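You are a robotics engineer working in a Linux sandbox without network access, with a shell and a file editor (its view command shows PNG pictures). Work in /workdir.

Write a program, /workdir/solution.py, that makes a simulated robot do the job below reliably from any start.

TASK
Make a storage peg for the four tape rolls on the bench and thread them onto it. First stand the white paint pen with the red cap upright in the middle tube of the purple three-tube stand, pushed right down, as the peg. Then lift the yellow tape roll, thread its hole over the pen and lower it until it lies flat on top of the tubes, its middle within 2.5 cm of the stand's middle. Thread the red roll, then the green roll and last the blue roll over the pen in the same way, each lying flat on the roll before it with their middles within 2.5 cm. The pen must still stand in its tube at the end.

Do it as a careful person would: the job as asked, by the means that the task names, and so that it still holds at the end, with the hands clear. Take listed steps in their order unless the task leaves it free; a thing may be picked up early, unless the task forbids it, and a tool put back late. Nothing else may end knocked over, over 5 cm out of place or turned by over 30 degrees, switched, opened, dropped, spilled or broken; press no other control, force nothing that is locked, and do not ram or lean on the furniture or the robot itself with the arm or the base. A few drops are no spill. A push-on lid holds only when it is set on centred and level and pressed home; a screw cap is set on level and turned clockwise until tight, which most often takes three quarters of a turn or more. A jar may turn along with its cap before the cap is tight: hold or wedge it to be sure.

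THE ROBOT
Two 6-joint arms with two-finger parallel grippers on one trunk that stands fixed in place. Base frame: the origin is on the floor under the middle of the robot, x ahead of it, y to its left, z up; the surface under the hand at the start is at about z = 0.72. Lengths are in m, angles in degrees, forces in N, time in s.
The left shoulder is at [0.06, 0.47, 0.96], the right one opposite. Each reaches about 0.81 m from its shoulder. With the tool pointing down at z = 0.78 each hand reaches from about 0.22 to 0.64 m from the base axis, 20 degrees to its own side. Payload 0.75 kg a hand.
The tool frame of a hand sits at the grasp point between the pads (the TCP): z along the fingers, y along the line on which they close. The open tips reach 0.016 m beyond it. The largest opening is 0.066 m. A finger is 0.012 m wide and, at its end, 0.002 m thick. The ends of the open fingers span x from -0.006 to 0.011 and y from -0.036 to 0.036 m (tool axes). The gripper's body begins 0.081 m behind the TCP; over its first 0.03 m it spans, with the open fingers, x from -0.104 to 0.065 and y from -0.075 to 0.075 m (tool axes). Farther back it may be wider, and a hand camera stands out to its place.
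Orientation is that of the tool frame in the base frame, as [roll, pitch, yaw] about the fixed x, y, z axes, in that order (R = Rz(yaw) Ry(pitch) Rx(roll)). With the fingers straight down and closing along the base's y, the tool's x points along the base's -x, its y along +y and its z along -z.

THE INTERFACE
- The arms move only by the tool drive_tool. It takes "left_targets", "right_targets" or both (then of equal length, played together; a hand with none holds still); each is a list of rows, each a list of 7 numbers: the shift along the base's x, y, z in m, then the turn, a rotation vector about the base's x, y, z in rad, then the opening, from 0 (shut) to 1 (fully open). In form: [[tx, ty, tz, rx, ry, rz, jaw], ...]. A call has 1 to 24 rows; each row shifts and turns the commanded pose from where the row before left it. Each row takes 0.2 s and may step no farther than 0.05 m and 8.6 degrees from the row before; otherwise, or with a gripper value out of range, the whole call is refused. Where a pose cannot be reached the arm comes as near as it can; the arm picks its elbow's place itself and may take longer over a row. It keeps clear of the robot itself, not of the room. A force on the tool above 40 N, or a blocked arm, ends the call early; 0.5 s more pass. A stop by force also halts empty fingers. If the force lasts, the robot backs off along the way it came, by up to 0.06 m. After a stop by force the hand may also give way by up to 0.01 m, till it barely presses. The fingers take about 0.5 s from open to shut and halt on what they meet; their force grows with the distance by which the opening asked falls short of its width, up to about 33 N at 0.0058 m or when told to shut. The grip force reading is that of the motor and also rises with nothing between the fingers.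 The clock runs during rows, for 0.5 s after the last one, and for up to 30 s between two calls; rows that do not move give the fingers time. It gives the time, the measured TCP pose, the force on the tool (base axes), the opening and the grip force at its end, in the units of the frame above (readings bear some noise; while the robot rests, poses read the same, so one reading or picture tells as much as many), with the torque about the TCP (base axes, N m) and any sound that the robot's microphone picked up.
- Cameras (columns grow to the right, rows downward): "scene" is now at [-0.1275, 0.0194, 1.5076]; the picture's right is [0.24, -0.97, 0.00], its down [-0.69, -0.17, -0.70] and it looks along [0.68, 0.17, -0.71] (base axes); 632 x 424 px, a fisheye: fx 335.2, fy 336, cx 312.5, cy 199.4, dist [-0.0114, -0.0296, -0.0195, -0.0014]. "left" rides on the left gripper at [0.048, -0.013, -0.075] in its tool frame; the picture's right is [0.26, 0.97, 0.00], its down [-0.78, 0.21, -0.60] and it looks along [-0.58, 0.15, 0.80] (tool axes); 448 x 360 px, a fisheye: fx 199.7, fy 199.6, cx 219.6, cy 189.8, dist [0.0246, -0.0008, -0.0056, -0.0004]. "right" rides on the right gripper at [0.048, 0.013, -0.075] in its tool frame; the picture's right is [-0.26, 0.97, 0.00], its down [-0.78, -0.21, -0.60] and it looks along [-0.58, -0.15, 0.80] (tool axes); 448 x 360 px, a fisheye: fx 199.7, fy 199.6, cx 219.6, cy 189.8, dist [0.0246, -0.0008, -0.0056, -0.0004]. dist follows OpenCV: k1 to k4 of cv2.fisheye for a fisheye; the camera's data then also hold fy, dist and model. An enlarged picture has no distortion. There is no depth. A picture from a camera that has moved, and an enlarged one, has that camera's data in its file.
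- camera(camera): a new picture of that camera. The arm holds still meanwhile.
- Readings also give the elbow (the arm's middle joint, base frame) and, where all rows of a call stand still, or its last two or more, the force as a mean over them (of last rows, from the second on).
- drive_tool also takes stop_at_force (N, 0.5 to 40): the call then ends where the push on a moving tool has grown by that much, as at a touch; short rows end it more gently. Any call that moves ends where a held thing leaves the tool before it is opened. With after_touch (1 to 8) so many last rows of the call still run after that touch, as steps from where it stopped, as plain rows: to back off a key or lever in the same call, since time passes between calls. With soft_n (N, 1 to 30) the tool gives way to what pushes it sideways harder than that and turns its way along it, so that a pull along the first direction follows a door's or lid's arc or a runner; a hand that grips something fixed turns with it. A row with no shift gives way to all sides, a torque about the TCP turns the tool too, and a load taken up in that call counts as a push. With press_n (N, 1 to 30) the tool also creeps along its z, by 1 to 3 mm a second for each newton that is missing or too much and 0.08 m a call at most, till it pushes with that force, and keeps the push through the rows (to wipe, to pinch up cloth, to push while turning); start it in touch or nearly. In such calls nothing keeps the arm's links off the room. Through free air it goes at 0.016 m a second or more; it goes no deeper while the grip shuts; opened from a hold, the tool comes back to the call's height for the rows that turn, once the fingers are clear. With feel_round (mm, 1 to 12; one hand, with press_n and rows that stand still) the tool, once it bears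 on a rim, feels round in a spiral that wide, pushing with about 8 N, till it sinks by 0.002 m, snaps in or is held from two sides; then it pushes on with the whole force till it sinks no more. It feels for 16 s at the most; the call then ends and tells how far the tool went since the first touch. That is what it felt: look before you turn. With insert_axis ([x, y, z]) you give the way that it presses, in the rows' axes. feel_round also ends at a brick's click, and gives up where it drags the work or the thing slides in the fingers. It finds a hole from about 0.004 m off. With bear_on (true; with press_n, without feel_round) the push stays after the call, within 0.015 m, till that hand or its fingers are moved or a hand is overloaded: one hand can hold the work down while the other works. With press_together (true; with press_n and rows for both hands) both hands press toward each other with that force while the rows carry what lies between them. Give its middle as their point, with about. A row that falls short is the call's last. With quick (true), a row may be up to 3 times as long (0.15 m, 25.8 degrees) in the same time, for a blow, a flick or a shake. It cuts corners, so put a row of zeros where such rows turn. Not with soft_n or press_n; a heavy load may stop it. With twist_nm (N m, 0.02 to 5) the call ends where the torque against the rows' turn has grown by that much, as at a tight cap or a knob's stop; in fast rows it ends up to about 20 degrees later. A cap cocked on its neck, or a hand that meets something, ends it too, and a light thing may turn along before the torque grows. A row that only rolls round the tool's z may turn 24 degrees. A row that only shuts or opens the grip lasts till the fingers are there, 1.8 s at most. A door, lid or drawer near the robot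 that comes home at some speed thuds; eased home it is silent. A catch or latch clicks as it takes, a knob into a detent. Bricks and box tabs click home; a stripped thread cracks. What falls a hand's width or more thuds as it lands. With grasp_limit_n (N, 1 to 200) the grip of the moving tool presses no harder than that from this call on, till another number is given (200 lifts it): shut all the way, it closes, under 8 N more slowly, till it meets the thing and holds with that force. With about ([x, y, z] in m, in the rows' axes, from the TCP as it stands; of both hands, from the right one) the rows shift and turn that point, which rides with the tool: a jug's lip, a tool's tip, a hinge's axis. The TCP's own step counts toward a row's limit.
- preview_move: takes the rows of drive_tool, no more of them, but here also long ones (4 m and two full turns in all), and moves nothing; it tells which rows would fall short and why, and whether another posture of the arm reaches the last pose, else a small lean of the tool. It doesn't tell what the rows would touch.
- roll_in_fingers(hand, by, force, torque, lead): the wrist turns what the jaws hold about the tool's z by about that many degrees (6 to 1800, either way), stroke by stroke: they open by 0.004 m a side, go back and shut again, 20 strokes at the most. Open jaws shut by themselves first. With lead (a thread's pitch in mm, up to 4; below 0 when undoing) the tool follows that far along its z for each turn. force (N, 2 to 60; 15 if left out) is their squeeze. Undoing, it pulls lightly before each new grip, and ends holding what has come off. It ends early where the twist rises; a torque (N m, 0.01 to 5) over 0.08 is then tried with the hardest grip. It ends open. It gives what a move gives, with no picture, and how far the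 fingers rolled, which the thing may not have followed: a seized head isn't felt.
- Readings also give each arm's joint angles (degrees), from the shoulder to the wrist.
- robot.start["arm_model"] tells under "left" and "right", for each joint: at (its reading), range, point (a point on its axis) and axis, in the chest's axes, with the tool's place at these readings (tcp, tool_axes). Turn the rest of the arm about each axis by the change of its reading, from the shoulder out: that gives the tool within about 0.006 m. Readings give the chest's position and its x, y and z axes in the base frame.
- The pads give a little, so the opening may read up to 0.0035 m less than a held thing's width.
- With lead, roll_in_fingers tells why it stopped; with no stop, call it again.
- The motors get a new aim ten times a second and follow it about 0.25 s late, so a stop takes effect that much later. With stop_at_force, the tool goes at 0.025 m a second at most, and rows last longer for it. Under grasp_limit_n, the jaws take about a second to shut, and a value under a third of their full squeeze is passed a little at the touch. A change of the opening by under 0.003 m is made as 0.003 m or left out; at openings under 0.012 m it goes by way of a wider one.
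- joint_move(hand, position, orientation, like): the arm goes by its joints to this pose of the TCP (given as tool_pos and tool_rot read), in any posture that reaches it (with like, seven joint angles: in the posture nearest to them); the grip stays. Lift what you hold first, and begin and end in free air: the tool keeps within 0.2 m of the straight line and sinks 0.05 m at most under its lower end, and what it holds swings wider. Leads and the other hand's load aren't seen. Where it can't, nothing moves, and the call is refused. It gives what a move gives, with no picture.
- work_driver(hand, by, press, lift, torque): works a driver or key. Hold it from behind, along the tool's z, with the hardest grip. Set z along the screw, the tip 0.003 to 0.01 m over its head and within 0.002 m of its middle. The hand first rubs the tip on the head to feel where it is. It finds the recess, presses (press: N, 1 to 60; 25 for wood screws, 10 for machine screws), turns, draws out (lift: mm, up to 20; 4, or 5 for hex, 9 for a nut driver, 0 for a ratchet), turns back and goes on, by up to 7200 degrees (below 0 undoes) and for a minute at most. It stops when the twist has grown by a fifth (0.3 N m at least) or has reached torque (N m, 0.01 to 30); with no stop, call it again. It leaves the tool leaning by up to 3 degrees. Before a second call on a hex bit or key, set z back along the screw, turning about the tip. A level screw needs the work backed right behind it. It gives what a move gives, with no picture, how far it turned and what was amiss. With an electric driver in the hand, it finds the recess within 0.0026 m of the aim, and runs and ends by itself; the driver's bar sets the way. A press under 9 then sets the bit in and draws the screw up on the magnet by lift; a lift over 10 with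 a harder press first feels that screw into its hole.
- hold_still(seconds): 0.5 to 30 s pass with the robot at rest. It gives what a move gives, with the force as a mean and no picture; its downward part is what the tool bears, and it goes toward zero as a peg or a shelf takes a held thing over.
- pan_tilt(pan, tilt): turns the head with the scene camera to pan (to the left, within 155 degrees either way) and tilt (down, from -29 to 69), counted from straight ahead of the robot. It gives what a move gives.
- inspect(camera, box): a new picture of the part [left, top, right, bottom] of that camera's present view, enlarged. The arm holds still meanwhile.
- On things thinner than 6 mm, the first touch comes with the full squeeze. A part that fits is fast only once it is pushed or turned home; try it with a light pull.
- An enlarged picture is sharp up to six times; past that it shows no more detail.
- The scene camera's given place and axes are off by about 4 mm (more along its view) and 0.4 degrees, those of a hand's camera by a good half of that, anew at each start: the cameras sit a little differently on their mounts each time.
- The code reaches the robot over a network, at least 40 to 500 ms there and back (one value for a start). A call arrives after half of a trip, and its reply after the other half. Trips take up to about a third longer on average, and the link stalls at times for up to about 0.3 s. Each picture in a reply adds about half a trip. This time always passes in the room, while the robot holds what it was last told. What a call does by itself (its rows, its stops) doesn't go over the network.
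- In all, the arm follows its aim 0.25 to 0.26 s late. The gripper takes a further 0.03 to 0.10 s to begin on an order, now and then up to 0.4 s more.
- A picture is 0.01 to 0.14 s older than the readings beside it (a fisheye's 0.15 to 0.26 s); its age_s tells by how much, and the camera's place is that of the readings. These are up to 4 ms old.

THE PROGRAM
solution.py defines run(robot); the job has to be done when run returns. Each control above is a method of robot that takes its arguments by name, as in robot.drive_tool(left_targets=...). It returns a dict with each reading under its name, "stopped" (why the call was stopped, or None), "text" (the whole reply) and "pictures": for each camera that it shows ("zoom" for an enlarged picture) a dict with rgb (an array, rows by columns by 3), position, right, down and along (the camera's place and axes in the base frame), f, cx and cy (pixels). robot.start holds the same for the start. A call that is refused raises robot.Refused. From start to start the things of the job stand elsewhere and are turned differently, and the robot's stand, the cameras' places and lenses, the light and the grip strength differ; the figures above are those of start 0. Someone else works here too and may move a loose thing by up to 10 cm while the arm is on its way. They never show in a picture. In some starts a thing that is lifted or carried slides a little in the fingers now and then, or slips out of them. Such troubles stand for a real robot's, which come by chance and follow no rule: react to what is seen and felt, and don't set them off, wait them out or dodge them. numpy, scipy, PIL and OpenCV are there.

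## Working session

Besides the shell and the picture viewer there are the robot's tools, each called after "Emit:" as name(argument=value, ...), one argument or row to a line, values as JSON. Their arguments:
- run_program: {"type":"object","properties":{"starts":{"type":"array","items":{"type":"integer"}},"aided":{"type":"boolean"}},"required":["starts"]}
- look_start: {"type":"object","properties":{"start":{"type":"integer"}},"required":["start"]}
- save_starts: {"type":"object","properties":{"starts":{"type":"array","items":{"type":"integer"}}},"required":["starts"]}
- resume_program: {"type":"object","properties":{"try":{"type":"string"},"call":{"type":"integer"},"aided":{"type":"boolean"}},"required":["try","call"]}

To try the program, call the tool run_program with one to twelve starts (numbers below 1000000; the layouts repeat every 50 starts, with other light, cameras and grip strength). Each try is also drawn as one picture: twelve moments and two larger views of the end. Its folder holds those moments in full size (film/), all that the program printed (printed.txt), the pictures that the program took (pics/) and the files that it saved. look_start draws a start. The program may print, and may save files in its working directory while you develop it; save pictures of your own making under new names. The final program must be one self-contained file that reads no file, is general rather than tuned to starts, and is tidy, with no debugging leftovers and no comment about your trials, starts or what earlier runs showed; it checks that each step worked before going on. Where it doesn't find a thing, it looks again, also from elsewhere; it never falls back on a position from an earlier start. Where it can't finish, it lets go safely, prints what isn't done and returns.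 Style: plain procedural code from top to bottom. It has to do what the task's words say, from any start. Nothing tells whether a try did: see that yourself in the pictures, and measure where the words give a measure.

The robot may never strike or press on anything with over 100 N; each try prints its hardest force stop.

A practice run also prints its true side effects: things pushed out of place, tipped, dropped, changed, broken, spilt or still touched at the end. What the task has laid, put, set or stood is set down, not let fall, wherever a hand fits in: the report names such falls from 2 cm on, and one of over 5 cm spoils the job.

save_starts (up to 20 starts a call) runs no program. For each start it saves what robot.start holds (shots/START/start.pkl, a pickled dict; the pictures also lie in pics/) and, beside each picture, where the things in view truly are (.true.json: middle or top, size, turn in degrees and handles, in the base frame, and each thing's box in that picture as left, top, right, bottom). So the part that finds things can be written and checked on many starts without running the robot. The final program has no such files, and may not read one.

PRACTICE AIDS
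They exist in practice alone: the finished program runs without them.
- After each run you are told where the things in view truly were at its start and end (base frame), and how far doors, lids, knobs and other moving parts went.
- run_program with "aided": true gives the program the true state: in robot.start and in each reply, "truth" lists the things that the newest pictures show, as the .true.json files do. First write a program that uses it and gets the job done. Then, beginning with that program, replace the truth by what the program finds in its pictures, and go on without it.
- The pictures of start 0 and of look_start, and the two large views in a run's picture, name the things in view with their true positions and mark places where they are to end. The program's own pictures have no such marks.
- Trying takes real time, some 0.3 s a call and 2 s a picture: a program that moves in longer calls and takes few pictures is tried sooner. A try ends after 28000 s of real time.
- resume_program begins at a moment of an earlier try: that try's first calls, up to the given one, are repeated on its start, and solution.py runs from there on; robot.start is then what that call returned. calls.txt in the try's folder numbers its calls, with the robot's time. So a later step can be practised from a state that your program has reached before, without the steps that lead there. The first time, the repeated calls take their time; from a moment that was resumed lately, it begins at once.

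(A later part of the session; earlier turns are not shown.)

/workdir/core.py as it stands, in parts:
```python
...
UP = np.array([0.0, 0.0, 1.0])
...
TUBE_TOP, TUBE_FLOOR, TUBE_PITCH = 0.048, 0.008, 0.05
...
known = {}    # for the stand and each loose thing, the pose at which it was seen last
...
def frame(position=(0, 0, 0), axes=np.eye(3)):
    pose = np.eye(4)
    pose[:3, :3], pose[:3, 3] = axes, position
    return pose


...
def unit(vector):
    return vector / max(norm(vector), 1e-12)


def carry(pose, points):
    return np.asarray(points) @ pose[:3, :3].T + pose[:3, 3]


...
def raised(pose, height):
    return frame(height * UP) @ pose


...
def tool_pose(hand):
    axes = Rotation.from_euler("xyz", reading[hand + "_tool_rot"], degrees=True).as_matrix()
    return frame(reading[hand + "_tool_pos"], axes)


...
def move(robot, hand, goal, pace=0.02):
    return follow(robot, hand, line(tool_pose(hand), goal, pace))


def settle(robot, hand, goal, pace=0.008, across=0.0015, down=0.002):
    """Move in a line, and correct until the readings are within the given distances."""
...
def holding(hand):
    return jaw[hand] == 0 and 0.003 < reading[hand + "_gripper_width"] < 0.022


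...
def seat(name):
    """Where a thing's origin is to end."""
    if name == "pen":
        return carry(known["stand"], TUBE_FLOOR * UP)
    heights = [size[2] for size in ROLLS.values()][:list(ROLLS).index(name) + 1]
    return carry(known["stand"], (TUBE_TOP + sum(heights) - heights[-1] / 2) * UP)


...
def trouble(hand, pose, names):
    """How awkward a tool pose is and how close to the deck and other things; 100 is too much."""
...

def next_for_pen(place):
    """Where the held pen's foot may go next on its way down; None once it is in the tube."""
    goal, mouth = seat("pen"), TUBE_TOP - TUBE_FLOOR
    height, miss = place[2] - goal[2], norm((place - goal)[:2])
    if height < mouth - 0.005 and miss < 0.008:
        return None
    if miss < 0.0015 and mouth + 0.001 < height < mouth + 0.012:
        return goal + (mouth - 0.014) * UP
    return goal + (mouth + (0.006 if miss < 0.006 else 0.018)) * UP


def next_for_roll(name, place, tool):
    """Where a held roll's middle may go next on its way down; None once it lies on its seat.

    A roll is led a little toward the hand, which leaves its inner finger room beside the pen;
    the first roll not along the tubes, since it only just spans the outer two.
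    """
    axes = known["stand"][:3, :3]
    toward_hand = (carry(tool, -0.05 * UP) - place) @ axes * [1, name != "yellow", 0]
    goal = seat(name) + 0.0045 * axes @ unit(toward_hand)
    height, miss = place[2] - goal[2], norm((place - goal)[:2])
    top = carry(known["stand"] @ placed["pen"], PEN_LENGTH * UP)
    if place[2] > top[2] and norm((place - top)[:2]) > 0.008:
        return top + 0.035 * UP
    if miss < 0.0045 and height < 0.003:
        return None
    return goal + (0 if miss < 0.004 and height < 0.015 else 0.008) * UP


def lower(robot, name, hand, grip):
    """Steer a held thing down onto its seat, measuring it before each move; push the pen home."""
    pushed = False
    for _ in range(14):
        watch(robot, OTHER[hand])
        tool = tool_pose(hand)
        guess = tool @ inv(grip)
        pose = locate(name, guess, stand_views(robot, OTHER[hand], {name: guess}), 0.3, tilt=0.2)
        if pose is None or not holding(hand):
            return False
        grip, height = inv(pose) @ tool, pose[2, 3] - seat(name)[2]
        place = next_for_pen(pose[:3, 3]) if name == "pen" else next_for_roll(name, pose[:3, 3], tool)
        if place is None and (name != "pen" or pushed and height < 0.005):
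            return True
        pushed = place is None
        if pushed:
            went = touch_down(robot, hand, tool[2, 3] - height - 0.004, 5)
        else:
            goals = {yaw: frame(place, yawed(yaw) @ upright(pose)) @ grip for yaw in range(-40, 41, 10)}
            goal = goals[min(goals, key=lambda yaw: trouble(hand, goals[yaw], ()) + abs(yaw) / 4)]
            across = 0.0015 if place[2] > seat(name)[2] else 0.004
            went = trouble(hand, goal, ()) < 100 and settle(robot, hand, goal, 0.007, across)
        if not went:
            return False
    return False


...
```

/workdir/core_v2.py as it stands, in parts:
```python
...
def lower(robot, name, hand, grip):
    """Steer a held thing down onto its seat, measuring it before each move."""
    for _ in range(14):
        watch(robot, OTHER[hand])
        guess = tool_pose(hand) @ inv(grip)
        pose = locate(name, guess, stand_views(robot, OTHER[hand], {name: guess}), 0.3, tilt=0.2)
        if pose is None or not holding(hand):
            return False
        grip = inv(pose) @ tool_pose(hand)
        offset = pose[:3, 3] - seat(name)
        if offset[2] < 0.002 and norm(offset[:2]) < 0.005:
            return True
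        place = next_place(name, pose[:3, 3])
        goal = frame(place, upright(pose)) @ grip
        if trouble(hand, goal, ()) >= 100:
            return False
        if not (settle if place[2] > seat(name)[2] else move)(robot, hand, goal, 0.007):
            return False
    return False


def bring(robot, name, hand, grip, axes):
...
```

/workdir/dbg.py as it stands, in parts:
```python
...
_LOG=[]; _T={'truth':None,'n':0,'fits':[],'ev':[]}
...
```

```bash
cd /workdir; cat dbg.py; cat t22.py; cat pl.sh
```

```text
# ======== practice-only logging ========
import pickle as _pk, time as _time
np.set_printoptions(precision=1, suppress=True, linewidth=200)
_LOG=[]; _T={'truth':None,'n':0,'fits':[],'ev':[]}
def _truth(name):
    T=_T['truth'] or []
    if name in('pen','cap'):
        c=[t for t in T if t['name']=='paint pen cap' and abs(t['centre'][1])<0.5]; b=[t for t in T if t['name']=='paint pen' and abs(t['centre'][1])<0.5]
        return [(t['centre'],t['tilt']) for t in b+c]
    if name=='stand': return [t['top'] for t in T if 'well' in t['name']]
    return [(t['centre'],t['tilt']) for t in T if t['name']==('masking tape' if name=='blue' else 'tape roll')]
class _R:
    def __init__(s,r): s._r=r; s.start=r.start; s.Refused=r.Refused
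    def __getattr__(s,k):
        f=getattr(s._r,k)
        def g(**kw):
            _T['n']+=1
            try: r=f(**kw)
            except s.Refused as e:
                print('REFUSED',k,e); _T['ev'].append(f'REFUSED#{_T["n"]}'); raise
            if r.get('truth'): _T['truth']=r['truth']
            if k=='drive_tool':
                h='left' if 'left_targets' in kw else 'right'
                print(f"   #{_T['n']} t{r['time_s']} {h[0]} n{len(kw[h+'_targets'])} p{r[h+'_tool_pos']} q{[round(x) for x in r[h+'_joint angles']]} F{r[h+'_contact_force']} w{r[h+'_gripper_width']}"+(' press' if 'press_n' in kw else '')+(f" STOP {r['stopped']}" if r['stopped'] else ''))
                extra=[l for l in r['text'].split('\n') if not l.startswith(('left_','right_','time_s','chest','head')) and 'joints allow' not in l and 'stops so far' not in l]
                if extra: print('   TEXT',extra); _T['ev'].append(f'TEXT#{_T["n"]}')
                if r['stopped']: _T['ev'].append(f'STOP#{_T["n"]}')
            return r
        return g
_picture=picture
def picture(data):
    p=_picture(data); p['id']=_T['n']; return p
_SL={}
def _slim(p):
    if p['id'] not in _SL: _SL[p['id']]=cv2.imencode('.png',np.uint8(p['rgb']))[1]
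    return {k:(_SL[p['id']] if k=='rgb' else np.copy(v) if k=='pose' else v) for k,v in p.items() if k not in COLOURS}
def _ps(T): return f"{np.round(T[:3,3]*1000,1)} ax{np.round(T[:3,2]*57.3,1)}"
_fit=fit
def fit(name,guess,pics,**kw):
    r=_fit(name,guess,pics,**kw); _T['fits'].append(r); return r
_locate=locate
def locate(name,guess,pics,least,**kw):
    _T['fits']=[]
    r=_locate(name,guess,pics,least,**kw)
    pics=[p for p in pics if p is not None]
    if not _T['fits']:
        print(' locate',name,'no pictures'); return r
    pose,sup=max(_T['fits'],key=lambda f:f[1])
    _LOG.append(dict(name=name,guess=guess,pose=pose,sup=sup,least=least,pics=[_slim(p) for p in pics],kw=kw,truth=_T['truth'],stand=known.get('stand'),placed=dict(placed)))
    ids=[p['id'] for p in pics]; bad='' if r is not None else ' REJECTED'
    if r is None: _T['ev'].append(f'rej-{name}#{ids[0]}')
    if name!='stand' and (kw.get('tilt')==0.2 or name=='cap'):
        st=_truth('stand'); tr=_truth(name); n='pen' if name=='cap' else name
        s=f"MEASURE {ids} {name} sup {sup:.2f}{bad} off {(pose[:3,3]-seat(n))*1000} ax {pose[:2,2]*57.3} dguess {(pose[:3,3]-guess[:3,3])*1000}"
        if st and tr:
            base=np.array(st[0])+[0,0,seat(n)[2]-seat('pen')[2]]
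            if n=='pen':
                z=0.0615 if name=='pen' else 0.115; t=tr[0 if name=='pen' else -1]
                s+=f" TRUE {(np.array(t[0])-base)*1000} tilt {t[1]} ERR {(carry(pose,[0,0,z])-seat(n)-np.array(t[0])+base)*1000}"
            else:
                t=min(tr,key=lambda t:norm(np.array(t[0])-base-(pose[:3,3]-seat(name)))); s+=f" tilt {t[1]} ERR {(pose[:3,3]-seat(n)-np.array(t[0])+base)*1000}"
        print(s)
    else: print(f" {ids} locate {name} sup {sup:.2f}{bad} {_ps(pose)} d{between(guess,pose)*[1000,1000,1000,57.3,57.3,57.3]}")
    return r
def _wrap(n):
    f=globals()[n]
    def g(*a,**k):
        args=[x for x in a if isinstance(x,(str,int,float,np.integer))]
        print(f">{n} {args} call {_T['n']}")
        r=f(*a,**k)
        print(f"<{n} {r if not isinstance(r,(tuple,np.ndarray)) else [x if np.ndim(x)==0 else _ps(x) for x in r]}")
        if r is False or (n=='check' and not all(r)) or n in('shift_over','lay_down'): _T['ev'].append(f"{n}({args[0] if args else ''})#{_T['n']}")
        return r
    globals()[n]=g
for _n in ('pick_up','lower','put_in_place','find','lay_down','shift_over','plan_shift','check','bring'):
    if _n in globals(): _wrap(_n)
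_pick_up=pick_up
def pick_up(robot,name,hand,grip,heading):
    print('GRIP',name,hand,'z',grip[:3,2].round(2).tolist(),'x',grip[:3,0].round(2).tolist(),'heading',heading,'cost',round(best_pick(name,known[name],hand,grip)[0],1))
    return _pick_up(robot,name,hand,grip,heading)
_run=run
def run(robot):
    t0=_time.time()
    try: _run(_R(robot))
    finally:
        _pk.dump(_LOG,open('log.pkl','wb'))
        print('\n'.join(['.'*300]*6))
        print('EVENTS',list(placed),_T['ev'],'real',round(_time.time()-t0),'cpu',round(_time.process_time()))
import re,glob,numpy as np,sys
for d in sorted(sum([glob.glob(f'runs/{r}_start*') for r in sys.argv[1:]],[])):
    L=open(d+'/printed.txt').read().split('\n'); inl=False
    for l in L:
        if l.startswith(">lower ['pen'"): inl=True; out=[]; F=0
        elif l.startswith('<lower') and inl: inl=False; print(d[5:].replace('start',''),l[7],f'F{F:.0f}',' '.join(out))
        elif inl and l.startswith('MEASURE'):
            v=np.array(re.search(r'off \[(.*?)\]',l).group(1).split(),float); out.append(f'{v[2]-40:.0f}({v[0]:.1f},{v[1]:.1f})')
        elif inl and l.startswith('   #') and 'press' not in l:
            F=max(F,float(re.search(r'F\[(.*?)\]',l).group(1).split(',')[2]))
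#!/bin/bash
# pl.sh run from to : log lines between two call numbers, without the stand fits
awk -v a=$2 -v b=$3 '{ if (match($0,/^   #[0-9]+/)) n=substr($0,5,RLENGTH-4)+0; if (n>=a && n<=b) print }' runs/$1/printed.txt | grep -v 'locate stand\|^>find\|^<find' | cut -c1-${4:-190}
```

```bash
cd /workdir; python3 t22.py 022 025; grep -n ">lower \['pen'\|^<lower" runs/025_start67/printed.txt | head
```

```text
022_1 T F7 21(-9.3,1.8) 18(-1.8,0.0) 6(-0.4,0.9) -14(0.1,1.2) -41(1.3,-1.0)
022_20 T F7 38(-5.8,-6.5) 19(2.2,-0.8) 7(0.0,-0.3) -17(0.2,0.1) -40(0.8,2.1)
022_23 T F5 35(-10.5,-1.8) 16(-0.0,1.3) 7(-0.7,-0.1) -16(1.6,0.3) -41(1.2,-1.7)
022_29 T F5 36(-1.5,2.5) 6(0.2,-0.4) -14(-2.2,0.7) -41(-1.8,0.9)
022_3 T F6 49(9.8,14.9) 16(1.4,3.3) 6(1.2,0.7) -14(0.3,0.6) -40(1.6,-1.4)
022_33 T F7 26(1.6,-3.3) 8(1.2,0.7) -15(0.2,0.5) -41(1.4,-0.9)
022_38 T F5 38(3.0,-10.8) 18(-0.2,-1.4) 4(-1.0,-0.6) -15(-0.7,-1.3) -41(-0.9,-1.6)
022_39 T F6 43(7.6,1.4) 17(-1.0,2.1) 2(-0.9,1.1) -16(0.2,0.4) -41(2.8,0.5)
025_54 T F7 44(-8.4,-6.0) 21(-1.7,-1.0) 6(-1.1,0.6) -16(0.4,1.2) -41(2.2,-1.4)
025_57 T F7 22(-10.4,7.0) 19(-0.3,-1.2) 7(-0.4,-1.2) -15(1.8,1.1) -40(1.6,1.7)
025_58 T F6 20(-10.6,-4.1) 19(-0.9,-0.8) 6(0.9,0.2) -16(-2.9,1.0) -41(-0.3,-2.1)
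025_64 T F6 41(18.3,13.7) 13(0.9,1.9) 5(1.5,-0.1) -13(1.8,2.1) -41(1.8,2.5)
025_65 T F6 26(-23.1,1.9) 17(-4.9,-1.8) 8(-0.6,-0.5) -16(0.3,-0.3) -41(1.0,-1.3)
025_67 F F28 40(5.3,0.0) 7(2.4,2.0) 4(-2.2,0.3) 4(-0.1,-0.3) -1(4.4,4.4) 17(8.0,1.2) 19(-2.4,6.8) 16(1.6,-2.0) 6(-1.5,1.2) 5(0.7,0.3) -1(3.4,3.9) -1(-1.1,6.2) 15(0.4,0.7) 8(2.0,0.4)
025_67 F F25 39(4.2,0.8) 8(2.3,1.9) 3(-1.6,-0.9) 7(1.6,-0.0) 8(-0.2,0.3) -1(2.2,4.8) -1(-0.7,6.1) 17(2.3,2.3) 5(1.7,-0.5) 6(0.2,-0.0) -1(2.1,3.1) -0(1.4,5.9) 16(-1.6,-2.0) 8(1.8,1.3)
025_67 T F6 42(5.3,1.3) 4(1.1,-0.5) -14(0.8,1.0) -41(1.9,1.1)
025_68 T F7 32(-4.3,4.0) 7(1.1,-1.4) 4(-1.1,0.3) -14(0.3,0.1) -41(1.8,-0.1)
025_69 T F8 37(3.7,-3.5) 7(0.9,-0.4) -14(1.7,0.4) -40(1.8,-0.6)
27:>lower ['pen', 'right'] call 22
105:<lower False
152:>lower ['pen', 'right'] call 119
236:<lower False
282:>lower ['pen', 'right'] call 221
306:<lower True
359:<lower True
408:<lower True
467:<lower True
523:<lower True
```

```bash
cd /workdir; sed -n 27,106p runs/025_start67/printed.txt | grep -v 'locate stand' | cut -c1-230
```

```text
>lower ['pen', 'right'] call 22
   #23 t36.5 l n11 p[0.4596, 0.0696, 0.9513] q[37, 22, 0, 92, 42, 34, -61] F[-13.9, 11.1, 0.8] w0.066
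MEASURE [24, 25] pen sup 0.71 off [ 5.3  0.  79.5] ax [0.5 1.9] dguess [ 7.1 -1.1  9.9] TRUE [  8.   2. 141.] tilt 2 ERR [-2.1  0.  -0. ]
   #26 t39.1 r n5 p[0.4832, -0.0546, 0.8441] q[34, 40, 0, 88, 72, 35, 80] F[2.9, 2.4, 4.1] w0.0146
   #27 t40.1 r n1 p[0.4848, -0.0548, 0.8409] q[34, 40, 0, 87, 72, 36, 80] F[-13.4, -8.2, 4.0] w0.0146
MEASURE [28, 29] pen sup 0.66 off [ 2.4  2.  46.9] ax [-0.4 -0.5] dguess [2.9 1.5 0.3] TRUE [  4.   1. 108.] tilt 1 ERR [-2.1  0.4  0.4]
   #30 t41.9 r n1 p[0.483, -0.0558, 0.8389] q[34, 40, 0, 88, 71, 36, 81] F[10.2, 6.9, -5.6] w0.0146
MEASURE [31, 32] pen sup 0.60 off [-2.2  0.3 43.6] ax [ 2.  -0.2] dguess [-2.  -0.2 -1. ] TRUE [  1.  -1. 106.] tilt 1 ERR [-1.  1. -1.]
   #33 t43.7 r n1 p[0.4831, -0.0579, 0.8346] q[34, 40, 0, 89, 72, 34, 79] F[15.6, 8.8, -9.1] w0.0146
   #34 t44.6 r n1 p[0.482, -0.056, 0.8393] q[34, 40, 0, 89, 72, 34, 79] F[11.5, 6.8, -8.4] w0.0146
MEASURE [35, 36] pen sup 0.64 off [-0.1 -0.3 44.2] ax [-0.5  0.1] dguess [1.1 0.  0.3] TRUE [  1.   0. 107.] tilt 0 ERR [-1.6 -0.2 -1.3]
   #37 t47.0 r n3 p[0.4845, -0.0529, 0.8336] q[34, 41, 0, 88, 76, 34, 75] F[-12.1, -8.6, 6.3] w0.0146
   #38 t48.1 r n2 p[0.4857, -0.0528, 0.8333] q[34, 41, 0, 88, 75, 35, 76] F[-11.4, -6.3, 10.9] w0.0146
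   #39 t49.2 r n2 p[0.4858, -0.0529, 0.8328] q[34, 41, 0, 88, 76, 35, 75] F[8.1, 4.3, 17.2] w0.0146
   #40 t50.3 r n2 p[0.4864, -0.0529, 0.8329] q[34, 41, 0, 88, 76, 34, 76] F[7.8, 4.9, 21.2] w0.0146
MEASURE [41, 42] pen sup 0.64 off [ 4.4  4.4 39.2] ax [-0.6 -1.2] dguess [-0.1  0.3  1.3] TRUE [  5.   3. 101.] tilt 1 ERR [-1.3  0.1 -0.4]
   #43 t52.5 r n3 p[0.4731, -0.0665, 0.8186] q[34, 40, 0, 90, 68, 34, 83] F[7.4, 5.9, -2.8] w0.0146
   #44 t54.4 r n6 p[0.4806, -0.0575, 0.8399] q[34, 39, 0, 88, 69, 35, 84] F[-0.5, 0.2, -8.4] w0.0146
   #45 t55.5 r n2 p[0.483, -0.056, 0.8517] q[34, 38, 0, 88, 70, 35, 83] F[16.4, 9.4, -7.7] w0.0146
MEASURE [46, 47] pen sup 0.45 off [ 8.   1.2 57.4] ax [-2.2  2.5] dguess [ 3.  -4.1 -0.9] TRUE [  7.   4. 119.] tilt 2 ERR [-1.4 -0.1 -0.3]
   #48 t57.4 r n1 p[0.4763, -0.058, 0.8527] q[33, 38, 0, 90, 75, 37, 79] F[13.7, 11.2, -9.3] w0.0146
   #49 t58.4 r n1 p[0.4763, -0.0602, 0.8528] q[33, 38, 0, 90, 74, 37, 79] F[-10.1, -4.5, -0.2] w0.0146
MEASURE [50, 51] pen sup 0.62 off [-2.4  6.8 59.2] ax [ 1.4 -4.9] dguess [-1.5  6.9  1.2] TRUE [  0.   1. 122.] tilt 5 ERR [-0.8  0.6 -1.5]
   #52 t60.2 r n1 p[0.4784, -0.0623, 0.8517] q[34, 37, 0, 89, 65, 35, 87] F[2.0, -0.6, -7.7] w0.0146
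MEASURE [53, 54] pen sup 0.61 off [ 1.6 -2.  55.9] ax [-0.6  0.3] dguess [-0.2 -1.6 -0.8] TRUE [  2.  -3. 118.] tilt 0 ERR [-1.1  1.3 -0.6]
   #55 t62.2 r n2 p[0.4802, -0.0606, 0.852] q[34, 37, 0, 89, 66, 35, 86] F[-10.8, -8.0, 4.9] w0.0146
   #56 t63.4 r n2 p[0.4771, -0.0599, 0.8421] q[34, 38, 0, 89, 67, 35, 85] F[-6.2, -4.5, 4.5] w0.0146
MEASURE [57, 58] pen sup 0.63 off [-1.5  1.2 46.3] ax [ 0.9 -0.3] dguess [-0.1  0.4 -0.9] TRUE [  0.   0. 109.] tilt 1 ERR [-0.6  0.8 -1.2]
   #59 t65.4 r n1 p[0.476, -0.0614, 0.8388] q[34, 38, 0, 89, 67, 35, 85] F[12.4, 5.4, -5.3] w0.0146
   #60 t66.3 r n1 p[0.4766, -0.0618, 0.8378] q[34, 38, 0, 90, 68, 34, 84] F[11.9, 7.1, -5.7] w0.0146
   #61 t67.3 r n1 p[0.4778, -0.0605, 0.8404] q[34, 38, 0, 89, 67, 34, 85] F[-1.3, -2.1, -7.5] w0.0146
MEASURE [62, 63] pen sup 0.67 off [ 0.7  0.3 44.7] ax [-0.4  0.2] dguess [-0.1  0.2  0.6] TRUE [  2.   0. 107.] tilt 0 ERR [-1.7  0.5 -0.8]
   #64 t69.6 r n3 p[0.4801, -0.0579, 0.8344] q[34, 40, 0, 89, 70, 34, 81] F[-5.2, -3.9, 8.0] w0.0146
   #65 t70.8 r n2 p[0.4802, -0.0589, 0.8338] q[34, 40, 0, 89, 71, 34, 80] F[-1.0, 0.4, 12.4] w0.0146
   #66 t71.9 r n2 p[0.4806, -0.0586, 0.8336] q[34, 40, 0, 89, 71, 34, 81] F[4.0, -1.2, 22.1] w0.0146
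   #67 t73.0 r n2 p[0.4806, -0.0585, 0.8335] q[34, 40, 0, 89, 71, 34, 81] F[-2.4, -3.1, 27.6] w0.0146
MEASURE [68, 69] pen sup 0.63 off [ 3.4  3.9 38.9] ax [-0.3 -1.2] dguess [-0.3  0.4  0.7] TRUE [  4.   2. 101.] tilt 1 ERR [-0.9  0.7 -0.6]
   #70 t75.2 r n2 p[0.4773, -0.0655, 0.8334] q[34, 39, 0, 90, 66, 33, 84] F[9.5, 4.5, 11.3] w0.0148
   #71 t76.3 r n2 p[0.4749, -0.0657, 0.8315] q[34, 39, 0, 90, 66, 34, 86] F[-6.7, -8.2, 7.8] w0.0146
   #72 t77.4 r n2 p[0.4731, -0.0612, 0.8327] q[34, 39, 0, 90, 68, 34, 84] F[-6.1, -5.9, 3.8] w0.0146
   #73 t78.5 r n2 p[0.474, -0.0616, 0.833] q[34, 39, 0, 90, 67, 34, 85] F[-9.2, -5.8, 0.6] w0.0146
MEASURE [74, 75] pen sup 0.66 off [-1.1  6.2 39. ] ax [  0.5 -10.6] dguess [ 0.6 12.   1.1] TRUE [  1.  -6. 101.] tilt 11 ERR [-1.6  0.8 -1.6]
   #76 t81.1 r n4 p[0.4727, -0.0588, 0.8384] q[38, 38, 0, 83, 39, 36, 113] F[-0.2, -0.1, -9.1] w0.0146
   #77 t82.4 r n3 p[0.4747, -0.0557, 0.8552] q[38, 37, 0, 82, 38, 37, 114] F[4.1, 2.8, -7.5] w0.0146
MEASURE [78, 79] pen sup 0.64 off [ 0.4  0.7 55.3] ax [0.4 1.2] dguess [-2.9 -4.8 -2.1] TRUE [  3.   2. 118.] tilt 1 ERR [-2.2  0.1 -1.2]
   #80 t84.5 r n2 p[0.4732, -0.0567, 0.8492] q[38, 37, 0, 84, 41, 35, 110] F[4.5, 3.9, 3.7] w0.0146
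   #81 t85.4 r n1 p[0.4738, -0.0575, 0.8478] q[38, 37, 0, 85, 42, 34, 108] F[3.9, 2.5, 4.2] w0.0146
   #82 t86.3 r n1 p[0.4741, -0.0581, 0.8475] q[37, 37, 0, 85, 42, 34, 109] F[-12.3, -7.9, 2.4] w0.0146
MEASURE [83, 84] pen sup 0.62 off [ 2.   0.4 48.3] ax [-1.2 -0.2] dguess [1.6 0.5 0.3] TRUE [  3.   0. 111.] tilt 1 ERR [-2.2  0.2 -1.2]
   #85 t88.3 r n1 p[0.4734, -0.0593, 0.8457] q[37, 37, 0, 84, 42, 36, 110] F[-12.8, -9.6, 3.3] w0.0146
<lower False
>lay_down ['right', 0.92] call 85
```

```bash
cd /workdir; cp core.py core_v6.py; python3 - <<'EOF'
s=open('core.py').read()
old=s[s.index('def next_for_pen'):s.index('def next_for_roll')]
new='''def next_for_pen(place):
    """Where the held pen's foot may go next on its way down; None once it is in the tube.

    It nears the mouth only from above, since joints that turn back lead the tool astray.
    """
    mouth = carry(known["stand"], TUBE_TOP * UP)
    height, miss = place[2] - mouth[2], norm((place - mouth)[:2])
    if height < -0.004 and miss < 0.008:
        return None
    if height < 0.008 and miss < 0.0017:
        return mouth - 0.012 * UP
    if height < 0.0045 or miss > 0.006:
        return mouth + 0.022 * UP
    return mouth + np.clip(height - 0.007, 0.003, 0.012) * UP


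'''
s=s.replace(old,new)
s=s.replace('''    toward_hand = (carry(tool, -0.05 * UP) - place) @ axes * [1, name != "yellow", 0]
    goal = seat(name) + 0.0045 * axes @ unit(toward_hand)
''','''    toward_hand = unit((carry(tool, -0.05 * UP) - place) * [1, 1, 0]) @ axes
    goal = seat(name) + 0.0045 * axes @ (toward_hand * [1, name != "yellow", 0])
''')
old=s[s.index('            across = 0.0015 if place[2]'):s.index('        if not went:')]
new='''            if trouble(hand, goal, ()) >= 100:
                return False
            if name == "pen" and place[2] < seat(name)[2] + TUBE_TOP + 0.01:
                went = move(robot, hand, goal, 0.004)
            else:
                went = settle(robot, hand, goal, 0.007, 0.0015 if place[2] > seat(name)[2] else 0.004)
'''
s=s.replace(old,new).replace('for _ in range(14):\n        watch','for _ in range(20):\n        watch')
open('core.py','w').write(s)
EOF
cat > rep.py <<'EOF'

# ======== experiment: insert the pen several times ========
_nfp=next_for_pen; _REP={'n':0}; _rng=np.random.default_rng(1)
class _Done(Exception): pass
_lower0=lower
def next_for_pen(place):
    r=_nfp(place)
    if r is None: raise _Done()
    return r
def lower(robot,name,hand,grip):
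    for k in range(6):
        try:
            r=_lower0(robot,name,hand,grip)
            print('<lower False')
        except _Done:
            print('<lower True')
        if not holding(hand): break
        t=tool_pose(hand)
        grip=inv(_LOG[-1]['pose'])@t
        settle(robot,hand,raised(t,0.04),0.008,0.003,0.004)
        d=np.r_[_rng.uniform(-0.012,0.012,2),0]
        move(robot,hand,frame(d)@raised(t,0.075))
        move(robot,hand,frame(d)@raised(t,0.05))
    raise SystemExit
_run2=run
def run(robot):
    try: _run2(robot)
    except SystemExit: pass
EOF
cat core.py dbg.py rep.py > solution.py; diff core_v6.py core.py
```

```text
850,853c850,856
<     """Where the held pen's foot may go next on its way down; None once it is in the tube."""
<     goal, mouth = seat("pen"), TUBE_TOP - TUBE_FLOOR
<     height, miss = place[2] - goal[2], norm((place - goal)[:2])
<     if height < mouth - 0.005 and miss < 0.008:
---
>     """Where the held pen's foot may go next on its way down; None once it is in the tube.
> 
>     It nears the mouth only from above, since joints that turn back lead the tool astray.
>     """
>     mouth = carry(known["stand"], TUBE_TOP * UP)
>     height, miss = place[2] - mouth[2], norm((place - mouth)[:2])
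>     if height < -0.004 and miss < 0.008:
855,857c858,862
<     if miss < 0.0015 and mouth + 0.001 < height < mouth + 0.012:
<         return goal + (mouth - 0.014) * UP
<     return goal + (mouth + (0.006 if miss < 0.006 else 0.018)) * UP
---
>     if height < 0.008 and miss < 0.0017:
>         return mouth - 0.012 * UP
>     if height < 0.0045 or miss > 0.006:
>         return mouth + 0.022 * UP
>     return mouth + np.clip(height - 0.007, 0.003, 0.012) * UP
867,868c872,873
<     toward_hand = (carry(tool, -0.05 * UP) - place) @ axes * [1, name != "yellow", 0]
<     goal = seat(name) + 0.0045 * axes @ unit(toward_hand)
---
>     toward_hand = unit((carry(tool, -0.05 * UP) - place) * [1, 1, 0]) @ axes
>     goal = seat(name) + 0.0045 * axes @ (toward_hand * [1, name != "yellow", 0])
881c886
<     for _ in range(14):
---
>     for _ in range(20):
898,899c903,908
<             across = 0.0015 if place[2] > seat(name)[2] else 0.004
<             went = trouble(hand, goal, ()) < 100 and settle(robot, hand, goal, 0.007, across)
---
>             if trouble(hand, goal, ()) >= 100:
>                 return False
>             if name == "pen" and place[2] < seat(name)[2] + TUBE_TOP + 0.01:
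>                 went = move(robot, hand, goal, 0.004)
>             else:
>                 went = settle(robot, hand, goal, 0.007, 0.0015 if place[2] > seat(name)[2] else 0.004)
```

Emit:
run_program(
  starts=[67,64,58,57],
  aided=true,
)

```text
start 67: the program ran to its end; ended at 154 s after 157 calls; force stops 0; side effects: paint pen red is still touched; paint pen red does not stay where it was left; picture: runs/026_start67/film.png
truly, at the start (base frame, m): paint pen middle [0.359, -0.02, 0.728], turned -90.0 degrees; paint pen stand middle well top [0.488, -0.046, 0.728], turned 90.0 degrees; tape roll middle [0.476, 0.132, 0.73], turned 116.0 degrees; assembly bench top [0.71, -0.05, 0.72], turned 0.0 degrees; tape roll middle [0.399, -0.184, 0.73], turned -176.0 degrees; tape roll middle [0.524, 0.276, 0.73], turned 87.0 degrees; masking tape middle [0.493, -0.322, 0.726], turned 93.0 degrees; paint pen stand middle [0.488, -0.046, 0.744], turned 90.0 degrees; paint pen cap middle [0.305, -0.02, 0.728], turned -90.0 degrees; ball bearing middle [0.605, -0.185, 0.723], turned -92.0 degrees; idler wheel middle [0.612, -0.1, 0.729], turned -88.0 degrees; printed mount middle [0.61, 0.115, 0.729], turned -88.0 degrees; brass insert middle [0.605, 0.045, 0.726], turned -92.0 degrees; badge back middle [0.612, -0.3, 0.723], turned -88.0 degrees; ball bearing middle [0.645, -0.2, 0.723], turned -88.0 degrees; paint pot cap middle [0.675, 0.225, 0.772], turned -92.0 degrees
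truly, at the end (base frame, m): paint pen middle [0.487, -0.051, 0.878], turned 168.0 degrees; paint pen stand middle well top [0.481, -0.051, 0.728], turned 90.0 degrees; tape roll middle [0.476, 0.132, 0.73], turned 116.0 degrees; assembly bench top [0.71, -0.05, 0.72], turned 0.0 degrees; tape roll middle [0.399, -0.184, 0.73], turned -176.0 degrees; tape roll middle [0.524, 0.276, 0.73], turned 87.0 degrees; masking tape middle [0.493, -0.322, 0.726], turned 93.0 degrees; paint pen cap middle [0.487, -0.051, 0.931], turned 168.0 degrees; paint pen stand middle [0.481, -0.051, 0.744], turned 90.0 degrees; idler wheel middle [0.612, -0.1, 0.729], turned -88.0 degrees; brass insert middle [0.605, 0.045, 0.726], turned -92.0 degrees; ball bearing middle [0.605, -0.185, 0.723], turned -92.0 degrees; brass insert middle [0.64, 0.025, 0.726], turned -88.0 degrees; idler wheel middle [0.68, -0.08, 0.729], turned -95.0 degrees; ball bearing middle [0.645, -0.2, 0.723], turned -88.0 degrees; brass insert middle [0.675, 0.04, 0.726], turned -95.0 degrees
.]
 [153] locate stand sup 0.85 [474.5 -47.5 711.4] ax[ 0.7 -1.1 57.3] d[-13.7   0.6 -13.3   1.3   1.3  -1.7]
MEASURE [152, 153] pen sup 0.71 off [-2.   1.3 28.6] ax [-0.3 -0.4] dguess [0.6 0.  0.4] TRUE [-2.  1. 91.] tilt 1 ERR [-0.4 -0.2 -0.9]
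<lower True
   #154 t150.3 r n6 p[0.4743, -0.0596, 0.852] q[34, 37, 0, 90, 70, 34, 83] F[-0.9, 0.2, -8.8] w0.0146
   #155 t151.4 r n2 p[0.474, -0.058, 0.862] q[34, 36, 0, 91, 71, 35, 82] F[14.1, 11.5, -8.3] w0.0146
   #156 t152.6 r n2 p[0.4822, -0.0584, 0.8946] q[34, 33, 0, 88, 64, 37, 90] F[-1.4, 1.2, -8.5] w0.0146
   #157 t153.7 r n2 p[0.4805, -0.0595, 0.8808] q[34, 34, 0, 90, 68, 35, 84] F[2.6, 1.0, 5.6] w0.0146
............................................................................................................................................................................................................................................................................................................
............................................................................................................................................................................................................................................................................................................
............................................................................................................................................................................................................................................................................................................
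............................................................................................................................................................................................................................................................................................................
............................................................................................................................................................................................................................................................................................................
............................................................................................................................................................................................................................................................................................................
EVENTS [] [] real 587 cpu 15

start 64: the program ran to its end; ended at 202 s after 199 calls; force stops 0; side effects: paint pen red is still touched; paint pen red does not stay where it was left; picture: runs/026_start64/film.png
truly, at the start (base frame, m): paint pen middle [0.309, 0.03, 0.728], turned -90.0 degrees; paint pen stand middle well top [0.452, 0.049, 0.728], turned 90.0 degrees; tape roll middle [0.33, 0.227, 0.73], turned 11.0 degrees; assembly bench top [0.66, 0.0, 0.72], turned 0.0 degrees; tape roll middle [0.33, -0.124, 0.73], turned 5.0 degrees; tape roll middle [0.478, 0.39, 0.73], turned 143.0 degrees; masking tape middle [0.47, -0.219, 0.726], turned 93.0 degrees; ball bearing middle [0.555, -0.135, 0.723], turned -92.0 degrees; idler wheel middle [0.562, -0.05, 0.729], turned -88.0 degrees; paint pen stand middle [0.452, 0.049, 0.744], turned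 90.0 degrees; ball bearing middle [0.595, -0.15, 0.723], turned -88.0 degrees; badge back middle [0.562, -0.25, 0.723], turned -88.0 degrees; paint pen cap middle [0.255, 0.03, 0.728], turned -90.0 degrees; ball bearing middle [0.63, -0.13, 0.723], turned -95.0 degrees; idler wheel middle [0.63, -0.03, 0.729], turned -95.0 degrees; badge back middle [0.63, -0.24, 0.723], turned -95.0 degrees
truly, at the end (base frame, m): paint pen middle [0.44, 0.058, 0.878], turned 20.0 degrees; paint pen stand middle well top [0.434, 0.058, 0.728], turned 89.0 degrees; tape roll middle [0.33, 0.227, 0.73], turned 11.0 degrees; assembly bench top [0.66, 0.0, 0.72], turned 0.0 degrees; tape roll middle [0.33, -0.124, 0.73], turned 5.0 degrees; tape roll middle [0.478, 0.39, 0.73], turned 143.0 degrees; masking tape middle [0.47, -0.219, 0.726], turned 93.0 degrees; paint pen cap middle [0.44, 0.059, 0.932], turned 20.0 degrees; paint pen stand middle [0.434, 0.058, 0.744], turned 89.0 degrees; brass insert middle [0.555, 0.095, 0.726], turned -92.0 degrees; brass insert middle [0.59, 0.075, 0.726], turned -88.0 degrees; printed mount middle [0.56, 0.165, 0.729], turned -88.0 degrees; idler wheel middle [0.562, -0.05, 0.729], turned -88.0 degrees; brass insert middle [0.625, 0.09, 0.726], turned -95.0 degrees; ball bearing middle [0.555, -0.135, 0.723], turned -92.0 degrees; printed mount middle [0.62, 0.17, 0.729], turned -95.0 degrees
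truly, parts that move: insert press power switch turns from 0 (shut) to 24 (open) degrees: -0 at the start, -0 to -0 on the way, -0 at the end

MEASURE [194, 195] pen sup 0.73 off [-0.3 -1.7 27.2] ax [0.3 0.1] dguess [-0.2 -0.3 -0.6] TRUE [ 0. -1. 90.] tilt 1 ERR [ 0.1 -0.6 -1.3]
<lower True
   #196 t198.6 l n6 p[0.4081, 0.0528, 0.8443] q[40, 31, 0, 102, 75, 29, -107] F[2.0, -3.1, -9.6] w0.0144
   #197 t199.6 l n2 p[0.4084, 0.0529, 0.8549] q[40, 30, 0, 102, 75, 29, -105] F[10.6, -8.6, -8.9] w0.0144
   #198 t200.7 l n2 p[0.4186, 0.0521, 0.8908] q[39, 26, 0, 99, 65, 32, -96] F[0.6, -1.3, -9.3] w0.0144
   #199 t201.7 l n2 p[0.4171, 0.0539, 0.8757] q[40, 28, 0, 102, 72, 30, -103] F[2.0, 0.0, 6.0] w0.0144
............................................................................................................................................................................................................................................................................................................
............................................................................................................................................................................................................................................................................................................
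............................................................................................................................................................................................................................................................................................................
............................................................................................................................................................................................................................................................................................................
............................................................................................................................................................................................................................................................................................................
............................................................................................................................................................................................................................................................................................................
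EVENTS [] ['pick_up(pen)#14', 'lay_down(left)#38', 'shift_over(pen)#38', 'pick_up(pen)#48', 'pick_up(pen)#57'] real 736 cpu 20

start 58: the program ran to its end; ended at 122 s after 145 calls; force stops 0; side effects: paint pen red is still touched; paint pen red does not stay where it was left; picture: runs/026_start58/film.png
truly, at the start (base frame, m): paint pen middle [0.309, 0.03, 0.728], turned -90.0 degrees; paint pen stand middle well top [0.467, 0.029, 0.728], turned 90.0 degrees; tape roll middle [0.331, 0.24, 0.73], turned -173.0 degrees; assembly bench top [0.66, 0.0, 0.72], turned 0.0 degrees; tape roll middle [0.338, -0.095, 0.73], turned -1.0 degrees; tape roll middle [0.389, 0.363, 0.73], turned -83.0 degrees; masking tape middle [0.467, -0.185, 0.726], turned 96.0 degrees; paint pen cap middle [0.255, 0.03, 0.728], turned -90.0 degrees; paint pen stand middle [0.467, 0.029, 0.744], turned 90.0 degrees; paint pot cap middle [0.625, 0.275, 0.772], turned -92.0 degrees; printed mount middle [0.56, 0.165, 0.729], turned -88.0 degrees; paint pot middle [0.625, 0.275, 0.747], turned -92.0 degrees; paint pot cap middle [0.675, 0.245, 0.772], turned -88.0 degrees; idler wheel middle [0.562, -0.05, 0.729], turned -88.0 degrees; printed vase middle [0.601, 0.421, 0.765], turned 20.0 degrees; paint pot cap middle [0.68, 0.3, 0.772], turned -95.0 degrees
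truly, at the end (base frame, m): paint pen middle [0.471, 0.031, 0.877], turned -6.0 degrees; paint pen stand middle well top [0.463, 0.029, 0.728], turned 90.0 degrees; tape roll middle [0.331, 0.24, 0.73], turned -173.0 degrees; assembly bench top [0.66, 0.0, 0.72], turned 0.0 degrees; tape roll middle [0.338, -0.095, 0.73], turned -1.0 degrees; tape roll middle [0.389, 0.363, 0.73], turned -83.0 degrees; masking tape middle [0.467, -0.185, 0.726], turned 96.0 degrees; paint pen cap middle [0.47, 0.031, 0.931], turned -6.0 degrees; paint pen stand middle [0.463, 0.029, 0.744], turned 90.0 degrees; brass insert middle [0.555, 0.095, 0.726], turned -92.0 degrees; brass insert middle [0.59, 0.075, 0.726], turned -88.0 degrees; idler wheel middle [0.562, -0.05, 0.729], turned -88.0 degrees; printed mount middle [0.56, 0.165, 0.729], turned -88.0 degrees; brass insert middle [0.625, 0.09, 0.726], turned -95.0 degrees; idler wheel middle [0.63, -0.03, 0.729], turned -95.0 degrees; insert press power switch middle [0.67, 0.122, 0.752], turned to -0.0 degrees (shut 0.0, open 24.0)
truly, parts that move: insert press power switch turns from 0 (shut) to 24 (open) degrees: -0 at the start, -0 to -0 on the way, -0 at the end
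 [141] locate stand sup 0.86 [452.4  28.9 707.5] ax[ 2.4  1.5 57.2] d[ -8.1  -0.6 -14.   -1.1   2.6  -0.4]
MEASURE [140, 141] pen sup 0.73 off [ 0.8  0.7 27.4] ax [ 0.1 -0. ] dguess [-0.4  0.2 -0. ] TRUE [ 2.  0. 90.] tilt 0 ERR [-1.1  0.7 -1.1]
<lower True
   #142 t118.7 l n6 p[0.4724, 0.0458, 0.8662] q[33, 38, 0, 93, 94, 40, 61] F[8.0, -6.2, -8.9] w0.0145
   #143 t119.8 l n2 p[0.4748, 0.0452, 0.8753] q[33, 37, 0, 93, 94, 39, 61] F[8.4, -4.2, -9.2] w0.0145
   #144 t120.8 l n2 p[0.4805, 0.0432, 0.9105] q[33, 34, 0, 91, 88, 40, 69] F[-2.5, 0.0, -8.4] w0.0145
   #145 t121.8 l n2 p[0.4792, 0.0467, 0.8942] q[33, 35, 0, 93, 92, 40, 63] F[1.4, -1.9, 4.5] w0.0145
............................................................................................................................................................................................................................................................................................................
............................................................................................................................................................................................................................................................................................................
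............................................................................................................................................................................................................................................................................................................
............................................................................................................................................................................................................................................................................................................
............................................................................................................................................................................................................................................................................................................
............................................................................................................................................................................................................................................................................................................
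EVENTS [] [] real 489 cpu 15

start 57: the program ran to its end; ended at 133 s after 153 calls; force stops 0; side effects: paint pen red is still touched; paint pen red does not stay where it was left; picture: runs/026_start57/film.png
truly, at the start (base frame, m): paint pen middle [0.309, 0.03, 0.728], turned -90.0 degrees; paint pen stand middle well top [0.463, -0.049, 0.728], turned 90.0 degrees; tape roll middle [0.455, 0.114, 0.73], turned 5.0 degrees; assembly bench top [0.66, 0.0, 0.72], turned 0.0 degrees; tape roll middle [0.317, -0.055, 0.73], turned 89.0 degrees; tape roll middle [0.549, 0.317, 0.73], turned -177.0 degrees; masking tape middle [0.471, -0.336, 0.726], turned 90.0 degrees; printed mount middle [0.56, 0.165, 0.729], turned -88.0 degrees; brass insert middle [0.555, 0.095, 0.726], turned -92.0 degrees; paint pen cap middle [0.255, 0.03, 0.728], turned -90.0 degrees; paint pen stand middle [0.463, -0.049, 0.744], turned 90.0 degrees; brass insert middle [0.59, 0.075, 0.726], turned -88.0 degrees; paint pot cap middle [0.625, 0.275, 0.772], turned -92.0 degrees; printed mount middle [0.62, 0.17, 0.729], turned -95.0 degrees; brass insert middle [0.625, 0.09, 0.726], turned -95.0 degrees; paint pot middle [0.625, 0.275, 0.747], turned -92.0 degrees
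truly, at the end (base frame, m): paint pen middle [0.47, -0.046, 0.876], turned 11.0 degrees; paint pen stand middle well top [0.462, -0.048, 0.728], turned 90.0 degrees; tape roll middle [0.455, 0.114, 0.73], turned 5.0 degrees; assembly bench top [0.66, 0.0, 0.72], turned 0.0 degrees; tape roll middle [0.317, -0.055, 0.73], turned 89.0 degrees; tape roll middle [0.549, 0.317, 0.73], turned -177.0 degrees; masking tape middle [0.471, -0.336, 0.726], turned 90.0 degrees; paint pen cap middle [0.471, -0.045, 0.93], turned 11.0 degrees; paint pen stand middle [0.462, -0.048, 0.744], turned 90.0 degrees; idler wheel middle [0.562, -0.05, 0.729], turned -88.0 degrees; ball bearing middle [0.555, -0.135, 0.723], turned -92.0 degrees; brass insert middle [0.555, 0.095, 0.726], turned -92.0 degrees; idler wheel middle [0.63, -0.03, 0.729], turned -95.0 degrees; brass insert middle [0.59, 0.075, 0.726], turned -88.0 degrees; ball bearing middle [0.595, -0.15, 0.723], turned -88.0 degrees; ball bearing middle [0.63, -0.13, 0.723], turned -95.0 degrees

 [149] locate stand sup 0.86 [466.7 -42.5 728.4] ax[ 3.8 -4.5 57. ] d[ 4.6 -0.9  9.1  4.3  4.5 -6. ]
MEASURE [148, 149] pen sup 0.74 off [ 0.1 -0.1 28.6] ax [0.2 0.2] dguess [-0.  -0.4 -0.3] TRUE [ 2.  0. 90.] tilt 1 ERR [-1.6  0.   0.1]
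<lower True
   #150 t129.6 l n6 p[0.4672, -0.0315, 0.8602] q[42, 45, 0, 80, 91, 32, 69] F[10.1, -8.5, -8.5] w0.0144
   #151 t130.7 l n2 p[0.4682, -0.0323, 0.8687] q[42, 44, 0, 80, 91, 32, 69] F[11.3, -10.0, -8.6] w0.0144
   #152 t131.8 l n2 p[0.4741, -0.0335, 0.9044] q[41, 41, 0, 78, 83, 33, 78] F[-3.6, 1.0, -7.8] w0.0144
   #153 t132.8 l n2 p[0.4731, -0.0309, 0.8888] q[41, 42, 0, 80, 89, 33, 71] F[4.2, -2.8, 3.8] w0.0144
............................................................................................................................................................................................................................................................................................................
............................................................................................................................................................................................................................................................................................................
............................................................................................................................................................................................................................................................................................................
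............................................................................................................................................................................................................................................................................................................
............................................................................................................................................................................................................................................................................................................
............................................................................................................................................................................................................................................................................................................
EVENTS [] [] real 513 cpu 15
```

```bash
cd /workdir; python3 t22.py 026
```

```text
026_57 T F8 22(-9.7,6.5) 22(-0.9,-0.4) 13(-0.2,-1.0) 8(0.5,0.1) 2(1.0,1.2) 23(-1.5,-0.7) 20(-0.0,-1.2) 9(-1.0,0.1) 4(-1.4,-0.8) -13(-1.5,-0.6)
026_57 T F6 46(-1.1,12.5) 19(-1.2,-0.6) 12(-0.9,-0.4) 7(0.7,-1.0) -14(-0.5,0.8)
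026_57 T F7 46(-9.0,11.9) 23(-3.7,-1.3) 10(-0.6,1.4) 4(0.1,1.5) -12(0.5,1.6)
026_57 T F6 46(-6.5,0.1) 22(1.3,-0.7) 10(-1.0,1.2) 6(1.0,-0.4) -12(0.8,0.1)
026_57 T F6 46(10.0,-1.5) 23(-0.1,-0.5) 10(-3.7,0.9) 4(-1.0,-1.0) -12(1.3,0.4)
026_57 T F7 45(1.4,-10.8) 23(-1.1,-1.3) 13(-1.4,-0.6) 4(-1.0,-0.4) -11(0.1,-0.1)
026_58 T F6 20(-13.2,-0.8) 22(-1.0,-0.4) 16(2.6,-2.5) 5(-3.4,3.7) 2(0.5,1.1) -12(1.3,0.7)
026_58 T F6 48(2.5,12.1) 20(-0.9,1.0) 13(-1.0,-0.7) 5(0.3,0.4) -9(2.1,-0.5)
026_58 T F6 50(-5.6,10.9) 20(-0.1,0.8) 13(0.6,0.1) 7(1.0,-0.9) -14(-2.9,0.6)
026_58 T F6 46(-3.2,-0.5) 10(-2.9,-2.8) 1(0.2,2.1) 21(-1.4,1.2) 21(-1.0,-0.3) 10(-0.2,-0.5) 4(0.0,-0.3) -12(-0.9,0.1)
026_58 T F6 47(10.2,-1.5) 20(-0.9,0.7) 11(-1.4,-0.5) 5(-0.7,0.8) -13(0.2,1.4)
026_58 T F7 48(3.3,-11.2) 22(-1.8,-0.3) 11(-0.9,1.0) 4(0.2,0.7) -13(0.8,0.7)
026_64 T F6 41(18.0,12.9) 16(0.3,1.3) 15(1.9,-0.4) 13(1.6,-0.9) 6(1.4,-0.2) -13(-0.4,1.4)
026_64 T F5 49(1.9,8.6) 21(0.6,-0.8) 10(-0.1,1.3) 3(-0.4,0.7) -12(1.5,-0.3)
026_64 T F6 52(-6.8,6.9) 20(1.5,1.9) 11(1.5,0.1) 3(0.2,0.2) -12(-1.2,0.0)
026_64 T F6 50(-5.6,-4.0) 18(1.9,1.1) 11(1.6,-1.1) 6(-2.0,-0.3) 2(0.9,0.1) -12(0.3,1.3)
026_64 T F6 51(6.6,-4.4) 20(2.7,1.3) 11(0.7,1.1) 3(0.8,0.6) -13(-0.6,0.5)
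026_64 T F6 50(-0.3,-14.3) 18(2.7,0.7) 16(2.5,-0.1) 9(0.4,0.7) 4(0.6,-0.1) -13(-0.3,-1.7)
026_67 T F6 42(4.6,0.0) 15(0.8,1.0) 8(0.8,0.4) 3(-0.5,-0.8) -10(0.5,0.7)
026_67 T F6 47(-1.4,10.6) 22(0.8,0.4) 15(2.3,-0.5) 6(-4.5,1.2) 2(1.1,-1.3) 23(-1.6,-0.2) 20(2.2,1.3) 12(-0.1,-0.0) 5(-0.5,-0.7) -12(-0.2,-0.1)
026_67 T F6 45(-9.1,9.9) 22(-0.4,1.2) 12(0.7,-0.6) 6(0.2,-1.4) -12(0.8,-1.2)
026_67 T F6 46(-4.8,-2.3) 12(1.0,1.3) 6(1.0,0.0) -12(-0.5,-1.1)
026_67 T F6 46(7.5,-2.0) 22(-0.1,-2.0) 18(-1.0,4.7) 10(1.3,-1.1) 3(-1.1,-0.7) -12(-0.8,0.5)
026_67 T F5 47(2.3,-9.9) 21(0.2,-0.7) 16(2.4,1.6) 6(-3.9,-1.9) 2(0.1,1.1) -11(-2.0,1.3)
```

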